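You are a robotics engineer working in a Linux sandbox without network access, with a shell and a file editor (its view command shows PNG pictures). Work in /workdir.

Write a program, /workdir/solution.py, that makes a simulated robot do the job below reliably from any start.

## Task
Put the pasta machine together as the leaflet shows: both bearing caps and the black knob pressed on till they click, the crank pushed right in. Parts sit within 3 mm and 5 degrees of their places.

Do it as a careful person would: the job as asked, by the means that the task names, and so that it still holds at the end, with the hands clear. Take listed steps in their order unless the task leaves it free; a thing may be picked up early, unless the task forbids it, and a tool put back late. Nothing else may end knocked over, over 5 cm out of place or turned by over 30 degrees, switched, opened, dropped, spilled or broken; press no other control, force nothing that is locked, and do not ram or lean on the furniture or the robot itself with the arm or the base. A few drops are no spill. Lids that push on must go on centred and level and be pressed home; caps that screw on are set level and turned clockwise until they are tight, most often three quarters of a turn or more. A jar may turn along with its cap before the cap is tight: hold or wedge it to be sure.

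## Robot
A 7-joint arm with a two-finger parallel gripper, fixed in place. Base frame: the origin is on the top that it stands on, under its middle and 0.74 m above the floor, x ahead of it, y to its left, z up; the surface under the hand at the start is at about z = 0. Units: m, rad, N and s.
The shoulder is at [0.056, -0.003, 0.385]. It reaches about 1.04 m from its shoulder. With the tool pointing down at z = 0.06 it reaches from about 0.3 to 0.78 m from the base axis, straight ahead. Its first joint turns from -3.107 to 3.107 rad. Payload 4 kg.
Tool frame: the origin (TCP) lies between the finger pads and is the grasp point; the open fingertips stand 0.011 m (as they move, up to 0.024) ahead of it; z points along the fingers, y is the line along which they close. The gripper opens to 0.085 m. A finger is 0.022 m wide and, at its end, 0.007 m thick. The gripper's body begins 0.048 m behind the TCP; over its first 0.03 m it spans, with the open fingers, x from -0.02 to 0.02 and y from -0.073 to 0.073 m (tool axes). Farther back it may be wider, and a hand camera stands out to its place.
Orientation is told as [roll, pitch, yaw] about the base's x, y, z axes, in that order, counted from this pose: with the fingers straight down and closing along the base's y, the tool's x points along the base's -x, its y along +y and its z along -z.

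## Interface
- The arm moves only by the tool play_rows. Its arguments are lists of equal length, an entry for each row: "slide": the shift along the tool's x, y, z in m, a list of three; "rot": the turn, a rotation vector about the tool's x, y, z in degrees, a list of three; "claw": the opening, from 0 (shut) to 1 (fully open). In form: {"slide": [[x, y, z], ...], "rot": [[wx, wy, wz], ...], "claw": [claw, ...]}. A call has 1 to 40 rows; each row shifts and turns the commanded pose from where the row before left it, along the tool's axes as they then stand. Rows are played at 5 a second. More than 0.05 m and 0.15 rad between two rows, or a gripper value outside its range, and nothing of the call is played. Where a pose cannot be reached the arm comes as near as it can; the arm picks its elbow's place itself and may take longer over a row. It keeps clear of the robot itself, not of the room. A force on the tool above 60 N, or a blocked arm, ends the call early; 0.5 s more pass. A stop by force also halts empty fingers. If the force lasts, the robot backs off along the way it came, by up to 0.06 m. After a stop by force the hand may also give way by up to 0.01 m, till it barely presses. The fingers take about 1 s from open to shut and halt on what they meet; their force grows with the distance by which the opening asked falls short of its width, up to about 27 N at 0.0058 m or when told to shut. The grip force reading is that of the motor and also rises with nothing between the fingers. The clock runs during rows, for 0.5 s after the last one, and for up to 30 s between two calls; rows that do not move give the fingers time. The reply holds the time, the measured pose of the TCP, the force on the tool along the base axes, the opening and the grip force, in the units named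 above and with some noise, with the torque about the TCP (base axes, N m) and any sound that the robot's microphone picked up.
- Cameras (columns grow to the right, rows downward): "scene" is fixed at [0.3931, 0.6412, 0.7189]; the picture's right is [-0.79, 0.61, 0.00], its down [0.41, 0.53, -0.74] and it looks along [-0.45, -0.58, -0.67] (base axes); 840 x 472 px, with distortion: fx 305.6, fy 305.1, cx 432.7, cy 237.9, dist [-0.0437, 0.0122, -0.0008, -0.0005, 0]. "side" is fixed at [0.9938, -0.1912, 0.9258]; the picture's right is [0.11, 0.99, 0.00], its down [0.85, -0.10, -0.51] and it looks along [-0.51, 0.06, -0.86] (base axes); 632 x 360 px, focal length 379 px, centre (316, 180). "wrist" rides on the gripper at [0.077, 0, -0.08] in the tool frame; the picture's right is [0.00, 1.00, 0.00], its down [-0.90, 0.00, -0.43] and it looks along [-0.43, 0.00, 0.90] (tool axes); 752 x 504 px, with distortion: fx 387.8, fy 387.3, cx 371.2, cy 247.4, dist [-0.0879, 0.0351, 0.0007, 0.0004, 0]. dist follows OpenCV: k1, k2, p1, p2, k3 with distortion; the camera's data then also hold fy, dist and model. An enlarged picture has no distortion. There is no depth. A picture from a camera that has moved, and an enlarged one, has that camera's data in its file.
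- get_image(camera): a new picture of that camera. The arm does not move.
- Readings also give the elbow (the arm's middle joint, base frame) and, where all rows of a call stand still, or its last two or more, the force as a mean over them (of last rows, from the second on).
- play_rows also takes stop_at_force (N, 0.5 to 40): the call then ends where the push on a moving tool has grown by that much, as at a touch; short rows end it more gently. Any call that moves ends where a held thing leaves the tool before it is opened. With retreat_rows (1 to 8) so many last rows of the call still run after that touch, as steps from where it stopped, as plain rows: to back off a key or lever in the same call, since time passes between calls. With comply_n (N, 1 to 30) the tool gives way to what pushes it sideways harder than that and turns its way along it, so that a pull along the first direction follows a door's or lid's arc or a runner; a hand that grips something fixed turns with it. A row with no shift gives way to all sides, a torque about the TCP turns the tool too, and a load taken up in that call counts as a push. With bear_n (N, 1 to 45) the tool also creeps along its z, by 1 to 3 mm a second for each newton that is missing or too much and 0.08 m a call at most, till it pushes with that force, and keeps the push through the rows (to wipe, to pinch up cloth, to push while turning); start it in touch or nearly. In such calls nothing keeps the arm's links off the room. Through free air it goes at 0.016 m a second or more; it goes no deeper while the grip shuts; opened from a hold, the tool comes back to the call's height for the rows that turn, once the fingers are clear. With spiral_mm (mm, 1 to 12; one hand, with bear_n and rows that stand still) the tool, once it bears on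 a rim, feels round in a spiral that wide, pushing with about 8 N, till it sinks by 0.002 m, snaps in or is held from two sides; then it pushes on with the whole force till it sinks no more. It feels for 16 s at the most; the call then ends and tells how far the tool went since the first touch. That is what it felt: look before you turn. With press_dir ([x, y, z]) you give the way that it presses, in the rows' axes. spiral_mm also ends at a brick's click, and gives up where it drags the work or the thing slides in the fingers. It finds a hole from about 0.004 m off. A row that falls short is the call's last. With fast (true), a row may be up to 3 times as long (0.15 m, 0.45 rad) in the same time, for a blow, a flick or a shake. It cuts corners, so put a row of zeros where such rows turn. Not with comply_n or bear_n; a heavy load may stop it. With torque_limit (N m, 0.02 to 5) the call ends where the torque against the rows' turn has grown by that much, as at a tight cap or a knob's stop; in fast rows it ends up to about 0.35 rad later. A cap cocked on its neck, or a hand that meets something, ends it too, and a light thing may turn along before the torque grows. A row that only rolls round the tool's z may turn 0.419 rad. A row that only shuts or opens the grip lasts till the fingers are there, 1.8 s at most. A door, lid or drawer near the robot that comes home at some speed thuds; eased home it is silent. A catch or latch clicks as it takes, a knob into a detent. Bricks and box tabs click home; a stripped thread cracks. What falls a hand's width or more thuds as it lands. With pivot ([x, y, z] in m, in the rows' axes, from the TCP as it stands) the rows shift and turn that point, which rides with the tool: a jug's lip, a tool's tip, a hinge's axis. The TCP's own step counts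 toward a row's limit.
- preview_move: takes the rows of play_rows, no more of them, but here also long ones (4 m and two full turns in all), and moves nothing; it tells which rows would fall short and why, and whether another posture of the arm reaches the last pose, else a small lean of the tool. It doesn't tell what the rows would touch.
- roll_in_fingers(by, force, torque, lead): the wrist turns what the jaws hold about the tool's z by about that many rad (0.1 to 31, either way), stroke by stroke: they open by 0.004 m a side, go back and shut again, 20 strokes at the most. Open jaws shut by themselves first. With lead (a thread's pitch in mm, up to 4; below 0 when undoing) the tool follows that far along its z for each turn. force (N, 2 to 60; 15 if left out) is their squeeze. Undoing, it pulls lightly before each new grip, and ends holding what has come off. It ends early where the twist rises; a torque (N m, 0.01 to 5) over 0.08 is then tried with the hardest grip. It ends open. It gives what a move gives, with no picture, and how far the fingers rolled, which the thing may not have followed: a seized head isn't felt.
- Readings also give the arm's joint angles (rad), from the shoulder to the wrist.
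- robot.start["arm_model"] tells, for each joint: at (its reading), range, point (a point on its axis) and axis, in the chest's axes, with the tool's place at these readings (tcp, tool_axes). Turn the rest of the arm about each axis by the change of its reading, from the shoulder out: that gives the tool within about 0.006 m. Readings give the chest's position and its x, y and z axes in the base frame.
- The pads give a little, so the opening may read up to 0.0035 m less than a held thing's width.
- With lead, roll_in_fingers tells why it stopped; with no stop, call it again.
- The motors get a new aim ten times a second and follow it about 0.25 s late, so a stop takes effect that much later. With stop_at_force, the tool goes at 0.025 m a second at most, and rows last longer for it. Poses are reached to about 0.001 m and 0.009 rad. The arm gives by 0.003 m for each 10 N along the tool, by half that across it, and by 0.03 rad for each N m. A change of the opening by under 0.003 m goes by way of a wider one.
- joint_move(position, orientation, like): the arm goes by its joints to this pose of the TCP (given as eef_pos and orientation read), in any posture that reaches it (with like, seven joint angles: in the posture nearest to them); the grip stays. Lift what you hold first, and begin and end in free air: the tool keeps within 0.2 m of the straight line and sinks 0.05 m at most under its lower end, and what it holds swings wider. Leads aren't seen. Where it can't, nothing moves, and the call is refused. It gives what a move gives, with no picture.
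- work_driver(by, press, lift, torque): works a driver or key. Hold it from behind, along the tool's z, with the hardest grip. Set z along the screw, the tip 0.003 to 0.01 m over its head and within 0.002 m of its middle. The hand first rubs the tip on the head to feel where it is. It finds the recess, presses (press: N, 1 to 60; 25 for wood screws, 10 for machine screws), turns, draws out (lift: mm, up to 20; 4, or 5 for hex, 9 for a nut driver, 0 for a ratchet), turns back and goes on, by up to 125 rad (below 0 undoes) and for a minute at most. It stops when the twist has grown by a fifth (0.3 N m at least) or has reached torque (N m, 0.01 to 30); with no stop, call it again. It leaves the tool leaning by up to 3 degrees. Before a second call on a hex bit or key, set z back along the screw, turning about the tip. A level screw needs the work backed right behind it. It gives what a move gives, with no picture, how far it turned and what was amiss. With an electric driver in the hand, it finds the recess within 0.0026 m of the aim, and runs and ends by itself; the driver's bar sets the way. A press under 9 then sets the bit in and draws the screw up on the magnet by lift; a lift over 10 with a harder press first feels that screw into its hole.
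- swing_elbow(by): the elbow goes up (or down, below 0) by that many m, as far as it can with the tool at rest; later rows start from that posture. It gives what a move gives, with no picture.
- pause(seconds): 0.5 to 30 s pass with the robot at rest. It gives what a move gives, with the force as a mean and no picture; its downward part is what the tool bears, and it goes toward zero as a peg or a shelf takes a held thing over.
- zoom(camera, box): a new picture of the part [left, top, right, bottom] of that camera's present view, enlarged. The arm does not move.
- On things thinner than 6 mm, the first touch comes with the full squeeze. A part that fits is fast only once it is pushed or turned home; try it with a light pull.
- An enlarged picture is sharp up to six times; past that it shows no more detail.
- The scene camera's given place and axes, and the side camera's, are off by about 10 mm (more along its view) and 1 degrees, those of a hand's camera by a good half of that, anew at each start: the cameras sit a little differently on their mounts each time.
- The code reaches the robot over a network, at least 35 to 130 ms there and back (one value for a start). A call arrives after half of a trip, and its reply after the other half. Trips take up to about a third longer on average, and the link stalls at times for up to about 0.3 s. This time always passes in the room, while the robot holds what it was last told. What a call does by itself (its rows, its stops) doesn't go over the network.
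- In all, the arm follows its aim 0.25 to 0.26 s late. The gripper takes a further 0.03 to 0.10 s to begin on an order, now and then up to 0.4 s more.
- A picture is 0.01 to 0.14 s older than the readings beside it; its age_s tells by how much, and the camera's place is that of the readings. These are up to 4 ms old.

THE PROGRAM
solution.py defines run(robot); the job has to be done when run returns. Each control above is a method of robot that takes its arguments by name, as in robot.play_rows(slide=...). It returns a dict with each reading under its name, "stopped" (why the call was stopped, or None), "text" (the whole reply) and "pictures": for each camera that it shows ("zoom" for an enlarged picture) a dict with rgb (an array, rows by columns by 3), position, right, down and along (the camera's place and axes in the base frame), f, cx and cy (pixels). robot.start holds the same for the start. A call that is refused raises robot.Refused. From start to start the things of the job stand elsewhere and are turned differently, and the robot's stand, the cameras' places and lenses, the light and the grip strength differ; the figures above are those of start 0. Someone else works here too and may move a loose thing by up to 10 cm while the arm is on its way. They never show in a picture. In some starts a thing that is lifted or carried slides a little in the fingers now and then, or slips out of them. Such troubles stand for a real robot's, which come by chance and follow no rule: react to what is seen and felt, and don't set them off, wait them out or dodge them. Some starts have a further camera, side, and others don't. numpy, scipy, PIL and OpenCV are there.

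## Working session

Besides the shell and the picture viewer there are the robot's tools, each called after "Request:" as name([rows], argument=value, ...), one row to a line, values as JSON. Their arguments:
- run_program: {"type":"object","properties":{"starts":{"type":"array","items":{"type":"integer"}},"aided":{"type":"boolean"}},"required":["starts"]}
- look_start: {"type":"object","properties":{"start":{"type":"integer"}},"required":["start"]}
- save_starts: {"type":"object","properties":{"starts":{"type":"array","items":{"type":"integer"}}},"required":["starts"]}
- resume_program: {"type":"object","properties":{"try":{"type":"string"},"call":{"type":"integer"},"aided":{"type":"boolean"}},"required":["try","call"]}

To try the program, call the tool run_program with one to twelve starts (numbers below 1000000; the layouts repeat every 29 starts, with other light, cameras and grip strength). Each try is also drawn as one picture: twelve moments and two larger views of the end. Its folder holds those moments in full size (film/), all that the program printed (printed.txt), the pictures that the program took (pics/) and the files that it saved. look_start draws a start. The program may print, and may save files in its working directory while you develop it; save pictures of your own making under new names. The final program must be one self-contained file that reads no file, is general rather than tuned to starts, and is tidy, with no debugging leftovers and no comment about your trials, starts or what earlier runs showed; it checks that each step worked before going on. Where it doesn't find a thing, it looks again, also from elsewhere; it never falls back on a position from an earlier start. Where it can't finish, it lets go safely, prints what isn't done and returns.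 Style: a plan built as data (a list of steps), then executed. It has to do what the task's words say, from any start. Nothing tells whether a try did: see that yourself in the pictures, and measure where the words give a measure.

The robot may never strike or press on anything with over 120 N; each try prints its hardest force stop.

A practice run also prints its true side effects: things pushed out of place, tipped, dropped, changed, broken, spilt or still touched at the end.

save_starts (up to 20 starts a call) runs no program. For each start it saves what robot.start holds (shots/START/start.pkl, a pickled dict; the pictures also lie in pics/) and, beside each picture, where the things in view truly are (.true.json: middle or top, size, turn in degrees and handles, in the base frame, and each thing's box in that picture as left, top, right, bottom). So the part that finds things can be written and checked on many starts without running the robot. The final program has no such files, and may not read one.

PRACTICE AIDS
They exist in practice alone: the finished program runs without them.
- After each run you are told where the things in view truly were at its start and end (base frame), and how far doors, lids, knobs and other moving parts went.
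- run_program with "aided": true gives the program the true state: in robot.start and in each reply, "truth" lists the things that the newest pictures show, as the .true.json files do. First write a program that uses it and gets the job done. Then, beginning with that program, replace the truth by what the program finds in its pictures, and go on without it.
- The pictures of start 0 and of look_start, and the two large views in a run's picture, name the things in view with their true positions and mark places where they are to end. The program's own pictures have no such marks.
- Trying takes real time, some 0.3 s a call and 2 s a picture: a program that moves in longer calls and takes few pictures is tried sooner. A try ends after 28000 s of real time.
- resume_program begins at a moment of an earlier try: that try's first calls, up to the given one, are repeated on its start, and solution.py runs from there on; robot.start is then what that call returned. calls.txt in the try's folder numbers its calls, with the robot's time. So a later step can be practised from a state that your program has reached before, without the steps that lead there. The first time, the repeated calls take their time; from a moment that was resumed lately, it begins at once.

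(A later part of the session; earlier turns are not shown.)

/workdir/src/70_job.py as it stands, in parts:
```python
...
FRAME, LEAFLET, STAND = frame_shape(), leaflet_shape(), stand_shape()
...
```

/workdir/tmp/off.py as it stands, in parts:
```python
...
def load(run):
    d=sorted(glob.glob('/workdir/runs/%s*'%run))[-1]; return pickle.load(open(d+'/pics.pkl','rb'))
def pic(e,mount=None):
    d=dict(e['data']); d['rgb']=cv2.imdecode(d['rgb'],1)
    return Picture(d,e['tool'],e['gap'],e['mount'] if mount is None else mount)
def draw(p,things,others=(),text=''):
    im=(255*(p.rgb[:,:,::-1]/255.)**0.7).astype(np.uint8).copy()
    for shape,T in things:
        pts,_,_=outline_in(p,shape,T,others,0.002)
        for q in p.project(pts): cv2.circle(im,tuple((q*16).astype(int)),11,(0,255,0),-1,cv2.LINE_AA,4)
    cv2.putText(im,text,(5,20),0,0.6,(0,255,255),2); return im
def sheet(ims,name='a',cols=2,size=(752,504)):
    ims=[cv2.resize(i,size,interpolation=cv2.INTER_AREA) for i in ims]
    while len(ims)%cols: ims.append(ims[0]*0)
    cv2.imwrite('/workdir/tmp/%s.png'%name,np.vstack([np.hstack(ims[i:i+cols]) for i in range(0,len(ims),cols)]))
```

```bash
cd /workdir; cat src/60_plan.py src/70_job.py; cat dev/dbg.py dev/t1.py dev/t2.py; cat tmp/off.py tmp/sh.py
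```

```text
# ---------------------------------------------------------------- the plan

@dataclass(frozen=True, eq=False)
class Kind:
    """A sort of part: how it looks, how it lies ready, and how the fingers hold it."""
    name: str
    shape: Shape
    colour: str
    width: float                   # between the pads, mm
    hold: tuple                    # middle of the patch that the pads press on, mm
    depth: float                   # how far below that the fingertips may go, mm
    tilt: float = 15               # the tilt of the hand that shows the held part best, degrees
    headings: tuple = (0, 180)     # on which sides of the part the camera may stand, degrees
    offsets: tuple = (0,)          # other holds along the part, mm
    ready: np.ndarray = None       # how it lies on the table
    twins: tuple = (0, 180)        # turns about its z that leave it looking the same, degrees


@dataclass(frozen=True, eq=False)
class Step:
    title: str
    kind: Kind
    seat: np.ndarray               # the part's place in the frame's axes
    travel: float                  # from where it first meets the machine to its seat, mm
    push: float = 0                # force that makes it click, N
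    slack: float = 8               # how far the fingers may open there, mm


ALL_ROUND = tuple(range(0, 360, 30))
TRAY = Kind('crumb tray', tray_shape(), 'green', 56, (0, 0, 13), 8, offsets=(0, 6, 12))
SCRAPER = Kind('scraper', scraper_shape(), 'cream', 16, (0, 0, 6), 4.5, tilt=5, offsets=(5,))
ROLLER = Kind('steel roller', roller_shape(), 'steel', 25, (0, 0, 0), 9, tilt=10, ready=shift(z=20))
CAP = Kind('bearing cap', cap_shape(), 'black', 54, (0, 0, 23), 6.5, tilt=0)
HOPPER = Kind('hopper', hopper_shape(), 'cream', 54, (0, 0, 45), 18)
LID = Kind('hopper lid', lid_shape(), 'orange', 21.8, (0, 0, 25), 12, tilt=10)
NOODLE = Kind('noodle attachment', noodle_shape(), 'steel', 47.6, (0, 0, 37), 8)
CRANK = Kind('crank', crank_shape(), 'steel', 10, (38, 0, 0), 6.5, tilt=0,
             ready=shift(z=5) @ turn(Y, -4.6) @ turn(X, -2.2), twins=(0,))
KNOB = Kind('gap knob', knob_shape(), 'black', 31.8, (0, 0, 12), 7, tilt=0, headings=ALL_ROUND, twins=ALL_ROUND)

PLAN = [
    Step('crumb tray between the rails', TRAY, shift(0, 0, 9.4), 106),
    Step('rear scraper into its slots', SCRAPER, shift(0, 13.5, 65.4), 49, slack=6),
    Step('front scraper into its slots', SCRAPER, shift(0, -13.5, 65.4), 49, slack=4),
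    Step('rear roller into its slots', ROLLER, shift(0, 13.5, 94.5), 32, slack=6),
    Step('front roller into its slots', ROLLER, shift(0, -13.5, 94.5) @ turn(X, 48), 32, slack=5),
    Step('left bearing cap on till it clicks', CAP, shift(-84.3, 0, 100.4), 14, push=35),
    Step('right bearing cap on till it clicks', CAP, shift(84.3, 0, 100.4), 14, push=35),
    Step('hopper onto the pins of the caps', HOPPER, shift(0, 0, 112), 13),
    Step('lid onto the hopper', LID, shift(0, 0, 151.8), 6),
    Step('noodle attachment onto the front pins', NOODLE, shift(0, -72, 39.1), 18),
    Step('crank right into its socket', CRANK, shift(100.5, -13.5, 94.5), 25, push=25),
    Step('knob on till it clicks', KNOB, shift(-125, 0, 93.9), 12, push=35),
]


# ---------------------------------------------------------------- carrying it out

FRAME, LEAFLET, STAND = frame_shape(), leaflet_shape(), stand_shape()
ON_TABLE = spread(6, 6, 0.2, 0.1, 0.1, 4)
IN_HAND = spread(5, 0.7, 5, 1.5, 8, 1.5)
SEATED = spread(3, 3, 3, 2, 2, 2)


@dataclass(eq=False)
class Part:
    kind: Kind
    pose: np.ndarray
    fitted: bool = False


def note(*words):
    pass


def grip_on(kind, heading, tilt, offset):
    """The tool's pose in the part's axes."""
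    t = np.radians(tilt)
    past = (kind.depth - 11 * abs(np.sin(t))) / np.cos(t)
    return (shift(*kind.hold) @ turn(Z, heading) @ shift(x=offset) @ TOOL_DOWN @ turn(Y, tilt)
            @ shift(z=past - finger_reach(kind.width)))


class Job:
    def __init__(self, robot):
        self.robot, self.arm = robot, Arm(robot)
        self.mount = np.eye(4)
        self.frame = self.leaflet = None
        self.parts = []
        self.held = self.in_hand = None
        self.skins = {}

    # -------- what is where

    def scenery(self, without=None):
        things = [(FRAME, self.frame), (LEAFLET, self.leaflet), (STAND, np.eye(4))]
        things += [(part.kind.shape, part.pose) for part in self.parts if part not in (without, self.held)]
        return [(shape, T) for shape, T in things if T is not None]

    def photo(self):
        data = self.robot.get_image(camera='wrist')['pictures']['wrist']
        return Picture(data, self.arm.tool, self.arm.gap, self.mount)

    def clearance(self, T, gap, without=None, load=False):
        """How far the hand at this pose, and with `load` what it holds, stays from everything else, in mm."""
        gap = round(gap)
        if gap not in self.skins:
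            self.skins[gap] = skin(hand_solids(gap))
        points = self.skins[gap]
        if load and self.held:
            points = np.vstack([points, carry(self.in_hand, skin([self.held.kind.shape.corners / MM]))])
        points = carry(T, points)
        least = points[:, 2].min() + 3 * MM
        for shape, where in self.scenery(without):
            local = carry(inv(where), points)
            if shape is LEAFLET:
                least = min(least, (local @ shape.planes[0][:, :3].T + shape.planes[0][:, 3]).max(1).min() - 8 * MM)
                continue
            near = np.all((local > shape.corners[0] - 0.04) & (local < shape.corners[-1] + 0.04), 1)
            if near.any():
                least = min(least, shape.distance(local[near]))
        return least / MM

    # -------- moving about

    def travel(self, goal):
        """Goes up, across and down to the goal, as low as is safely clear of everything."""
        start, gap = self.arm.aim, self.arm.gap
        for height in (0.0, 0.12, 0.15, 0.18, 0.21, 0.24, 0.28, 0.33, 0.40):
            a, b = raised(start, height), raised(goal, height)
            across = swung(a, b)
            margin = min(22, *(self.clearance(T, gap, load=True) - 2 for T in (a, b))) if height == 0 else 22
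            if all(self.clearance(T, gap, load=True) >= margin for T in [a, *across]):
                break
        note('travel', height, len(across))
        self.arm.go(straight(start, a) + across + straight(b, goal))
        self.arm.raise_elbow()

    def step_to(self, goal, step=15):
        self.arm.go(straight(self.arm.aim, goal, step, 4))

    def view_of(self, target, heading, tilt, distance):
        """The tool pose whose camera looks at the target, standing on its `heading` side."""
        return (pose(target) @ turn(Z, heading) @ TOOL_DOWN @ turn(Y, tilt - 25.4) @ shift(z=-distance)
                @ turn(Y, 25.4) @ pose(-CAMERA_AT))

    def measure_frame(self):
        """Views the frame from several sides, which also tells how the hand's camera is mounted."""
        middle = carry(self.frame, np.array([-0.005, -0.015, 0.06]))
        outward = np.degrees(np.arctan2(*(middle - SHOULDER)[1::-1]))
        pictures = []
        for heading, tilt, distance in ((-75, 10, 330), (-20, 0, 290), (35, 15, 420), (90, 5, 300)):
            self.travel(raised(self.view_of(middle, outward + heading, tilt, distance), 0))
            pictures.append(self.photo())
        self.frame, self.mount, support = calibrate(pictures, FRAME, self.frame)
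        note('frame', self.frame, to_vector(self.mount), support)

    # -------- picking up

    def choose_grip(self, step, part):
        """The grip and the seat that suit both picking the part up and putting it in."""
        kind, options = part.kind, []
        for heading, twin, tilt, offset in itertools.product(kind.headings, kind.twins, range(-35, 40, 5), kind.offsets):
            grip, seat = grip_on(kind, heading, tilt, offset), self.frame @ step.seat @ turn(Z, twin)
            ends = [part.pose @ grip, seat @ grip]
            if all(reachable(T) and reachable(pose(UP * 0.05) @ T) for T in ends):
                strain = sum(abs(joints_for(T)[5]) for T in ends)
                options.append((abs(tilt - kind.tilt) / 10 + abs(offset) / 10 + strain / 3, len(options), grip, seat))
        best = None
        for cost, _, grip, seat in sorted(options):
            if best and cost >= best[0]:
                break
            room = min(self.clearance(part.pose @ grip, kind.width + 12, part),
                       self.clearance(seat @ grip, kind.width + step.slack, part) + 2)
            cost += max(0, 4 - room)
            if not best or cost < best[0]:
                best = cost, room, grip, seat
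        if not best:
            raise Trouble('there is no way to hold it')
        note('grip', best[:2], joints_for(part.pose @ best[2]), joints_for(best[3] @ best[2]))
        return best[2:]

    def look_at(self, part):
        """Takes a picture and brings the pose of a part on the table up to date."""
        picture, others = self.photo(), self.scenery(part)
        axes = pose(carry(part.pose, part.kind.shape.corners.mean(0)))
        part.pose, support = refine(picture, part.kind.shape, part.pose, others, axes, ON_TABLE)
        note('look', part, support, picture)

    def pick(self, step, part):
        kind = part.kind
        grip, seat = self.choose_grip(step, part)
        self.arm.fingers(85)
        self.travel(raised(pose(UP * 0.10) @ part.pose @ grip, 0))
        self.look_at(part)
        self.arm.fingers(min(85, kind.width + 14))
        self.arm.settle(pose(UP * (kind.depth + 20) * MM) @ part.pose @ grip, 1.0)
        self.look_at(part)
        if self.arm.play(straight(self.arm.aim, part.pose @ grip, 4), stop_at_force=6):
            raise Trouble('the fingers met something on the way down')
        self.arm.settle(part.pose @ grip, 0.8, 2)
        self.arm.fingers(0)
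        note('closed', self.arm.gap, self.arm.reply['grasp_force'], self.arm.force, to_vector(inv(part.pose @ grip) @ self.arm.tool))
        if abs(self.arm.gap - kind.width + 1.5) > 4:
            raise Trouble('the fingers did not close on it')
        self.held, self.in_hand = part, inv(self.arm.tool) @ part.pose
        self.step_to(pose(UP * 0.03) @ self.arm.aim, 8)
        self.look_at_held()
        return seat

    # -------- putting in

    def look_at_held(self):
        picture, part, tool = self.photo(), self.held, self.arm.tool
        axes = pose(carry(tool @ self.in_hand, np.array(part.kind.hold) * MM), tool[:3, :3])
        part.pose, support = refine(picture, part.kind.shape, tool @ self.in_hand, self.scenery(), axes, IN_HAND)
        note('held', part, support, picture, to_vector(inv(axes) @ part.pose @ inv(tool @ self.in_hand) @ axes), self.arm.gap, self.arm.force)
        self.in_hand = inv(tool) @ part.pose
        return picture

    def height_over(self, seat):
        return (self.arm.tool @ self.in_hand - seat)[2, 3] / MM

    def put_in(self, step, seat):
        def over(height):
            return pose(UP * height * MM) @ seat @ inv(self.in_hand)
        self.travel(over(step.travel + 25))
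        self.look_at_held()
        for attempt in range(3):
            self.arm.settle(over(step.travel + 4), 1.0, 1)
            picture = self.look_at_held()
            local, support = refine(picture, FRAME, self.frame, [*self.scenery()[3:], (self.held.kind.shape, self.held.pose)], self.frame, spread(0.6, 0.6, 0.4, 0.05, 0.05, 0.1), False)
            note('local', to_vector(inv(self.frame) @ local), support)
            self.arm.settle(over(step.travel + 3))
            note('settled', to_vector(inv(seat) @ self.arm.tool @ self.in_hand))
            heights = [step.travel + 3 - 1.2 * i for i in range(1, 7)]
            heights += [*np.arange(heights[-1] - 4, 4, -4), *np.arange(min(heights[-1] - 1, 3), -4, -1.0)]
            self.arm.play([over(h) for h in heights], stop_at_force=8)
            note('down', to_vector(inv(seat) @ self.arm.tool @ self.in_hand), self.arm.force, self.arm.reply['text'])
            if self.height_over(seat) < (8 if step.push else 2):
                break
        if step.push:
            self.arm.play(straight(self.arm.aim, pose(UP * -0.016) @ self.arm.aim, 1), stop_at_force=step.push)
            note('press', to_vector(inv(seat) @ self.arm.tool @ self.in_hand), self.arm.force, self.arm.reply['text'])
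        self.let_go(step, seat)

    def let_go(self, step, seat):
        part = self.held
        self.arm.fingers(part.kind.width + step.slack)
        note('open', self.arm.gap, self.arm.force, self.arm.reply['text'])
        self.held, part.pose, part.fitted = None, seat, True
        away = self.arm.aim @ shift(z=-20)
        self.arm.go(straight(self.arm.aim, away, 7) + straight(away, pose(UP * max(0.05, 0.14 - away[2, 3])) @ away))
        self.arm.fingers(85)
        picture = self.photo()
        part.pose, support = refine(picture, part.kind.shape, seat, self.scenery(part), seat, SEATED)
        note('seated', part, support, picture, to_vector(inv(seat) @ part.pose))

    def do(self, step):
        part = min((p for p in self.parts if p.kind is step.kind and not p.fitted), key=lambda p: norm(p.pose[:3, 3]))
        self.put_in(step, self.pick(step, part))


import pickle, os, time
np.set_printoptions(precision=2, suppress=True, linewidth=200)
LOG=open('log.txt','w'); COUNT=[0]; JOB=[None]
def fmt(w):
    if isinstance(w,np.ndarray) and w.shape==(4,4): return '<%s %s>'%(w[:3,3]*1e3,Rotation.from_matrix(w[:3,:3]).as_euler('xyz',degrees=True))
    if isinstance(w,np.ndarray) and w.shape==(6,) and np.abs(w[:3]).max()<0.2: return '[%s %s]'%(w[:3]*1e3,np.degrees(w[3:]))
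    if isinstance(w,(float,np.floating)): return '%.2f'%w
    if isinstance(w,tuple): return '('+' '.join(fmt(x) for x in w)+')'
    if isinstance(w,Part): return w.kind.name+fmt(w.pose)
    if isinstance(w,str) and 'eef_pos' in w: return ' | '.join(l for l in w.split('\n') if l.split(':')[0] not in ('time_s','eef_pos','orientation','contact_force','torque','finger_gap','grasp_force','joint angles','elbow','chest position','chest axes','mean force') and not l.startswith('joints allow')).replace('the force on the tool changed by as much as was asked; the commanded pose now lies on the row\'s line, as far along as the tool got','TOUCH')[:400]
    return str(w)
def note(*words):
    job=JOB[0]; out=[]
    for w in words:
        if isinstance(w,Picture):
            im=(255*(w.rgb[:,:,::-1]/255.)**0.7).astype(np.uint8).copy()
            im[w.free==0]//=2
            for p in words:
                if isinstance(p,Part):
                    pts,_,_=outline_in(w,p.kind.shape,p.pose,job.scenery(p),0.002)
                    for q in w.project(pts): cv2.circle(im,tuple((q*16).astype(int)),11,(0,255,0),-1,cv2.LINE_AA,4)
            COUNT[0]+=1; cv2.putText(im,'%d %s'%(COUNT[0],words[0]),(5,20),0,0.6,(0,255,255),2)
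            cv2.imwrite('o%03d.jpg'%COUNT[0],im,[cv2.IMWRITE_JPEG_QUALITY,88]); out.append('#%d'%COUNT[0])
        else: out.append(fmt(w))
    print('%4d %.0fs'%(CALLS[0],job.arm.reply['time_s']),*out,file=LOG,flush=True)
CALLS=[0]
class Spy:
    def __init__(s,robot): s.robot=robot; s.start=robot.start; s.Refused=robot.Refused; s.truth=robot.start.get('truth'); s.pics=[]
    def __getattr__(s,name):
        f=getattr(s.robot,name)
        def g(**k):
            r=f(**k); CALLS[0]+=1
            if r.get('truth'): s.truth=r['truth']
            if name=='get_image' and JOB[0]:
                j=JOB[0]; d=dict(r['pictures'][k['camera']]); d['rgb']=cv2.imencode('.jpg',d['rgb'],[cv2.IMWRITE_JPEG_QUALITY,95])[1]
                s.pics.append(dict(call=CALLS[0],data=d,tool=j.arm.tool,gap=j.arm.gap,truth=r.get('truth'),mount=j.mount,frame=j.frame,held=j.held and j.held.kind.name,in_hand=j.in_hand))
            return r
        return g
KINDS={k.name:k for k in (TRAY,SCRAPER,ROLLER,CAP,HOPPER,LID,NOODLE,CRANK,KNOB)}
def from_truth(t):
    c=np.array(t['centre']); yaw=t['yaw']; base=pose([c[0],c[1],0])
    if t['name']=='pasta machine frame': return base@turn(Z,yaw)@shift(8.8,20)
    if t['name']=='leaflet': return base@turn(Z,yaw)@shift(0,-96.5)
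    if t['name']=='crank': return base@turn(Z,yaw)@shift(-62.8,-36.4)@CRANK.ready
    if t['name']=='steel roller': return base@turn(Z,yaw+90)@ROLLER.ready
    return base@turn(Z,yaw)
def seed(job,truth):
    job.frame=from_truth(dict(name='pasta machine frame',centre=[0.455,-0.1725],yaw=135))
    for t in truth:
        if t['name'] in KINDS: job.parts.append(Part(KINDS[t['name']],from_truth(t)))
        elif t['name']=='leaflet': job.leaflet=from_truth(t)
        elif t['name']=='pasta machine frame': job.frame=from_truth(t)
def state(job):
    return dict(mount=job.mount,frame=job.frame,leaflet=job.leaflet,parts=[(p.kind.name,p.pose,p.fitted) for p in job.parts],aim=job.arm.aim,claw=job.arm.claw,held=job.held and job.parts.index(job.held),in_hand=job.in_hand)
def restore(job,d):
    job.mount,job.frame,job.leaflet=d['mount'],d['frame'],d['leaflet']; job.parts=[Part(KINDS[n],T,f) for n,T,f in d['parts']]
    job.arm.aim,job.arm.claw=d['aim'],d['claw']; job.in_hand=d['in_hand']
    job.held=None if d['held'] is None else job.parts[d['held']]
def checkpoint(job,tag):
    pickle.dump(state(job),open('state_%s.pkl'%tag,'wb')); note('=== state',tag)

def refind(job,spy,part):
    job.held=None; job.arm.fingers(85)
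    job.step_to(raised(job.arm.aim,0.25)); job.photo()
    c=[t for t in spy.truth if t['name']==part.kind.name]; note('truth',c)
    part.pose=min((from_truth(t) for t in c),key=lambda T:norm(T[:2,3]-job.arm.tool[:2,3]))
def run(robot):
    spy=Spy(robot); job=Job(spy); JOB[0]=job
    seed(job,spy.truth)
    try:
        job.step_to(raised(job.arm.aim,0.36)); job.arm.raise_elbow()
        job.measure_frame()
        for i,step in enumerate(PLAN[:9]):
            checkpoint(job,i); note('STEP',step.title)
            for k in range(3):
                try: job.do(step); break
                except Trouble as e:
                    note('TROUBLE',e)
                    if not job.held or k==2: raise
                    refind(job,spy,job.held)
        checkpoint(job,9)
    except Trouble as e: note('TROUBLE',e); print('TROUBLE',e)
    finally: pickle.dump(spy.pics,open('pics.pkl','wb'))

def run(robot):
    spy=Spy(robot); job=Job(spy); JOB[0]=job
    seed(job,spy.truth)
    if job.leaflet is None: job.leaflet=job.frame@shift(-200,170)
    def shoot(tag,target,views):
        for h,t,d in views:
            outward=np.degrees(np.arctan2(*(target-SHOULDER)[1::-1]))
            for dd in (0,20,40,70):
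                T=job.view_of(target,outward+h,t,d+dd)
                if reachable(T) and job.clearance(T,85)>14:
                    job.travel(T); job.photo(); spy.pics[-1]['tag']=tag; break
    try:
        job.step_to(raised(job.arm.aim,0.36)); job.arm.raise_elbow()
        job.measure_frame()
        for e in spy.pics: e['tag']='frame'
        for x,y,z in ((-90,0,100),(90,-10,100),(0,-40,50)):
            shoot('frame',carry(job.frame,np.array([x,y,z])*MM),[(-120,0,150),(-70,-20,170),(-20,15,140),(20,-15,170),(70,10,140),(120,-20,180)])
        seen=set()
        for part in job.parts:
            if part.kind.name in seen: continue
            seen.add(part.kind.name); d=130 if part.kind in (CAP,KNOB) else 160
            shoot(part.kind.name,carry(part.pose,part.kind.shape.corners.mean(0)),[(-115,-10,d),(-70,-30,d),(-30,15,d),(-10,-15,d),(35,-30,d),(70,15,d),(110,-25,d)])
    except Trouble as e: note('TROUBLE',e); print('TROUBLE',e)
    finally: pickle.dump(spy.pics,open('pics.pkl','wb')); print(len(spy.pics))
import sys,glob,pickle,os; sys.path.insert(0,'/workdir'); os.chdir('/workdir/tmp')
exec(''.join(open(f).read() for f in sorted(glob.glob('/workdir/src/[1-7]*.py')))+open('/workdir/dev/dbg.py').read())
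def load(run):
    d=sorted(glob.glob('/workdir/runs/%s*'%run))[-1]; return pickle.load(open(d+'/pics.pkl','rb'))
def pic(e,mount=None):
    d=dict(e['data']); d['rgb']=cv2.imdecode(d['rgb'],1)
    return Picture(d,e['tool'],e['gap'],e['mount'] if mount is None else mount)
def draw(p,things,others=(),text=''):
    im=(255*(p.rgb[:,:,::-1]/255.)**0.7).astype(np.uint8).copy()
    for shape,T in things:
        pts,_,_=outline_in(p,shape,T,others,0.002)
        for q in p.project(pts): cv2.circle(im,tuple((q*16).astype(int)),11,(0,255,0),-1,cv2.LINE_AA,4)
    cv2.putText(im,text,(5,20),0,0.6,(0,255,255),2); return im
def sheet(ims,name='a',cols=2,size=(752,504)):
    ims=[cv2.resize(i,size,interpolation=cv2.INTER_AREA) for i in ims]
    while len(ims)%cols: ims.append(ims[0]*0)
    cv2.imwrite('/workdir/tmp/%s.png'%name,np.vstack([np.hstack(ims[i:i+cols]) for i in range(0,len(ims),cols)]))
import sys,glob,cv2,numpy as np
d=sorted(glob.glob('/workdir/runs/%s*'%sys.argv[1]))[-1]
ims=[cv2.imread('%s/o%03d.jpg'%(d,int(a))) for a in sys.argv[2:]]
ims=[cv2.resize(i,(752,504)) for i in ims]
while len(ims)%2: ims.append(ims[0]*0)
cv2.imwrite('/workdir/tmp/a.png',np.vstack([np.hstack(ims[i:i+2]) for i in range(0,len(ims),2)]))
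```

View /workdir/tmp/leaf.png

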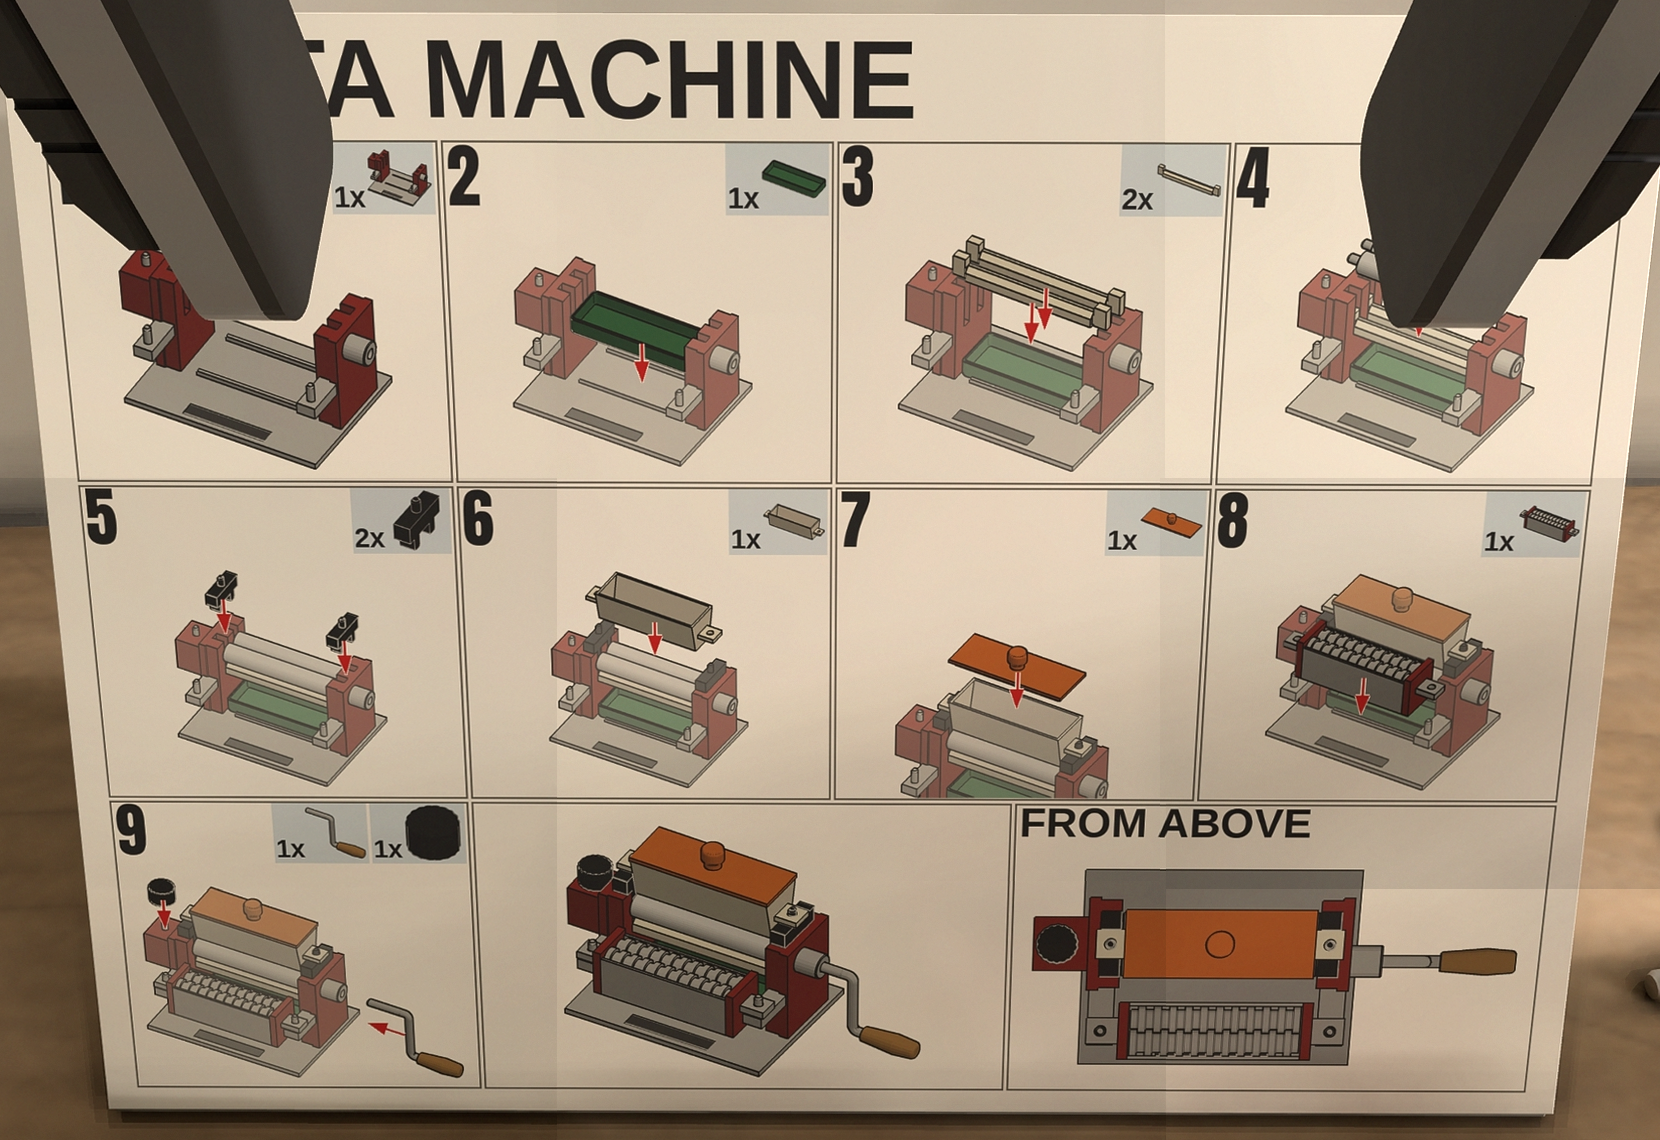

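```bash
cd /workdir/tmp; cat > v1.py <<'E'
from off import *
for run in ('012_start1','012_start2','012_start6'):
    P=load(run); print(run,len(P))
    import collections; print(collections.Counter(e.get('tag') for e in P))
P=load('012_start1')
ims=[]
for e in [e for e in P if e['tag']=='frame'][4:16]:
    p=pic(e,P[-1]['mount']); ims.append(draw(p,[(FRAME,P[-1]['frame'])]))
sheet(ims,cols=3,size=(640,429))
print(P[5]['truth'][:2])
E
python3 v1.py
```

```text
012_start1 64
Counter({'frame': 22, 'bearing cap': 7, 'gap knob': 7, 'crumb tray': 6, 'scraper': 4, 'steel roller': 4, 'hopper': 4, 'hopper lid': 4, 'noodle attachment': 3, 'crank': 3})
012_start2 62
Counter({'frame': 22, 'bearing cap': 7, 'crumb tray': 6, 'gap knob': 6, 'scraper': 4, 'steel roller': 4, 'hopper lid': 4, 'hopper': 3, 'noodle attachment': 3, 'crank': 3})
012_start6 63
Counter({'frame': 22, 'bearing cap': 7, 'crumb tray': 6, 'hopper': 6, 'gap knob': 6, 'scraper': 4, 'steel roller': 4, 'hopper lid': 3, 'noodle attachment': 3, 'crank': 2})
[{'name': 'crumb tray', 'centre': [0.405, 0.116, 0.01], 'size': [0.148, 0.056, 0.02], 'yaw': 133.0, 'tilt': 0, 'foot_top_z': [0.0, 0.02]}, {'name': 'scraper', 'centre': [0.76, -0.251, 0.012], 'size': [0.182, 0.016, 0.024], 'yaw': 130.0, 'tilt': 0, 'foot_top_z': [0.0, 0.024]}]
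```

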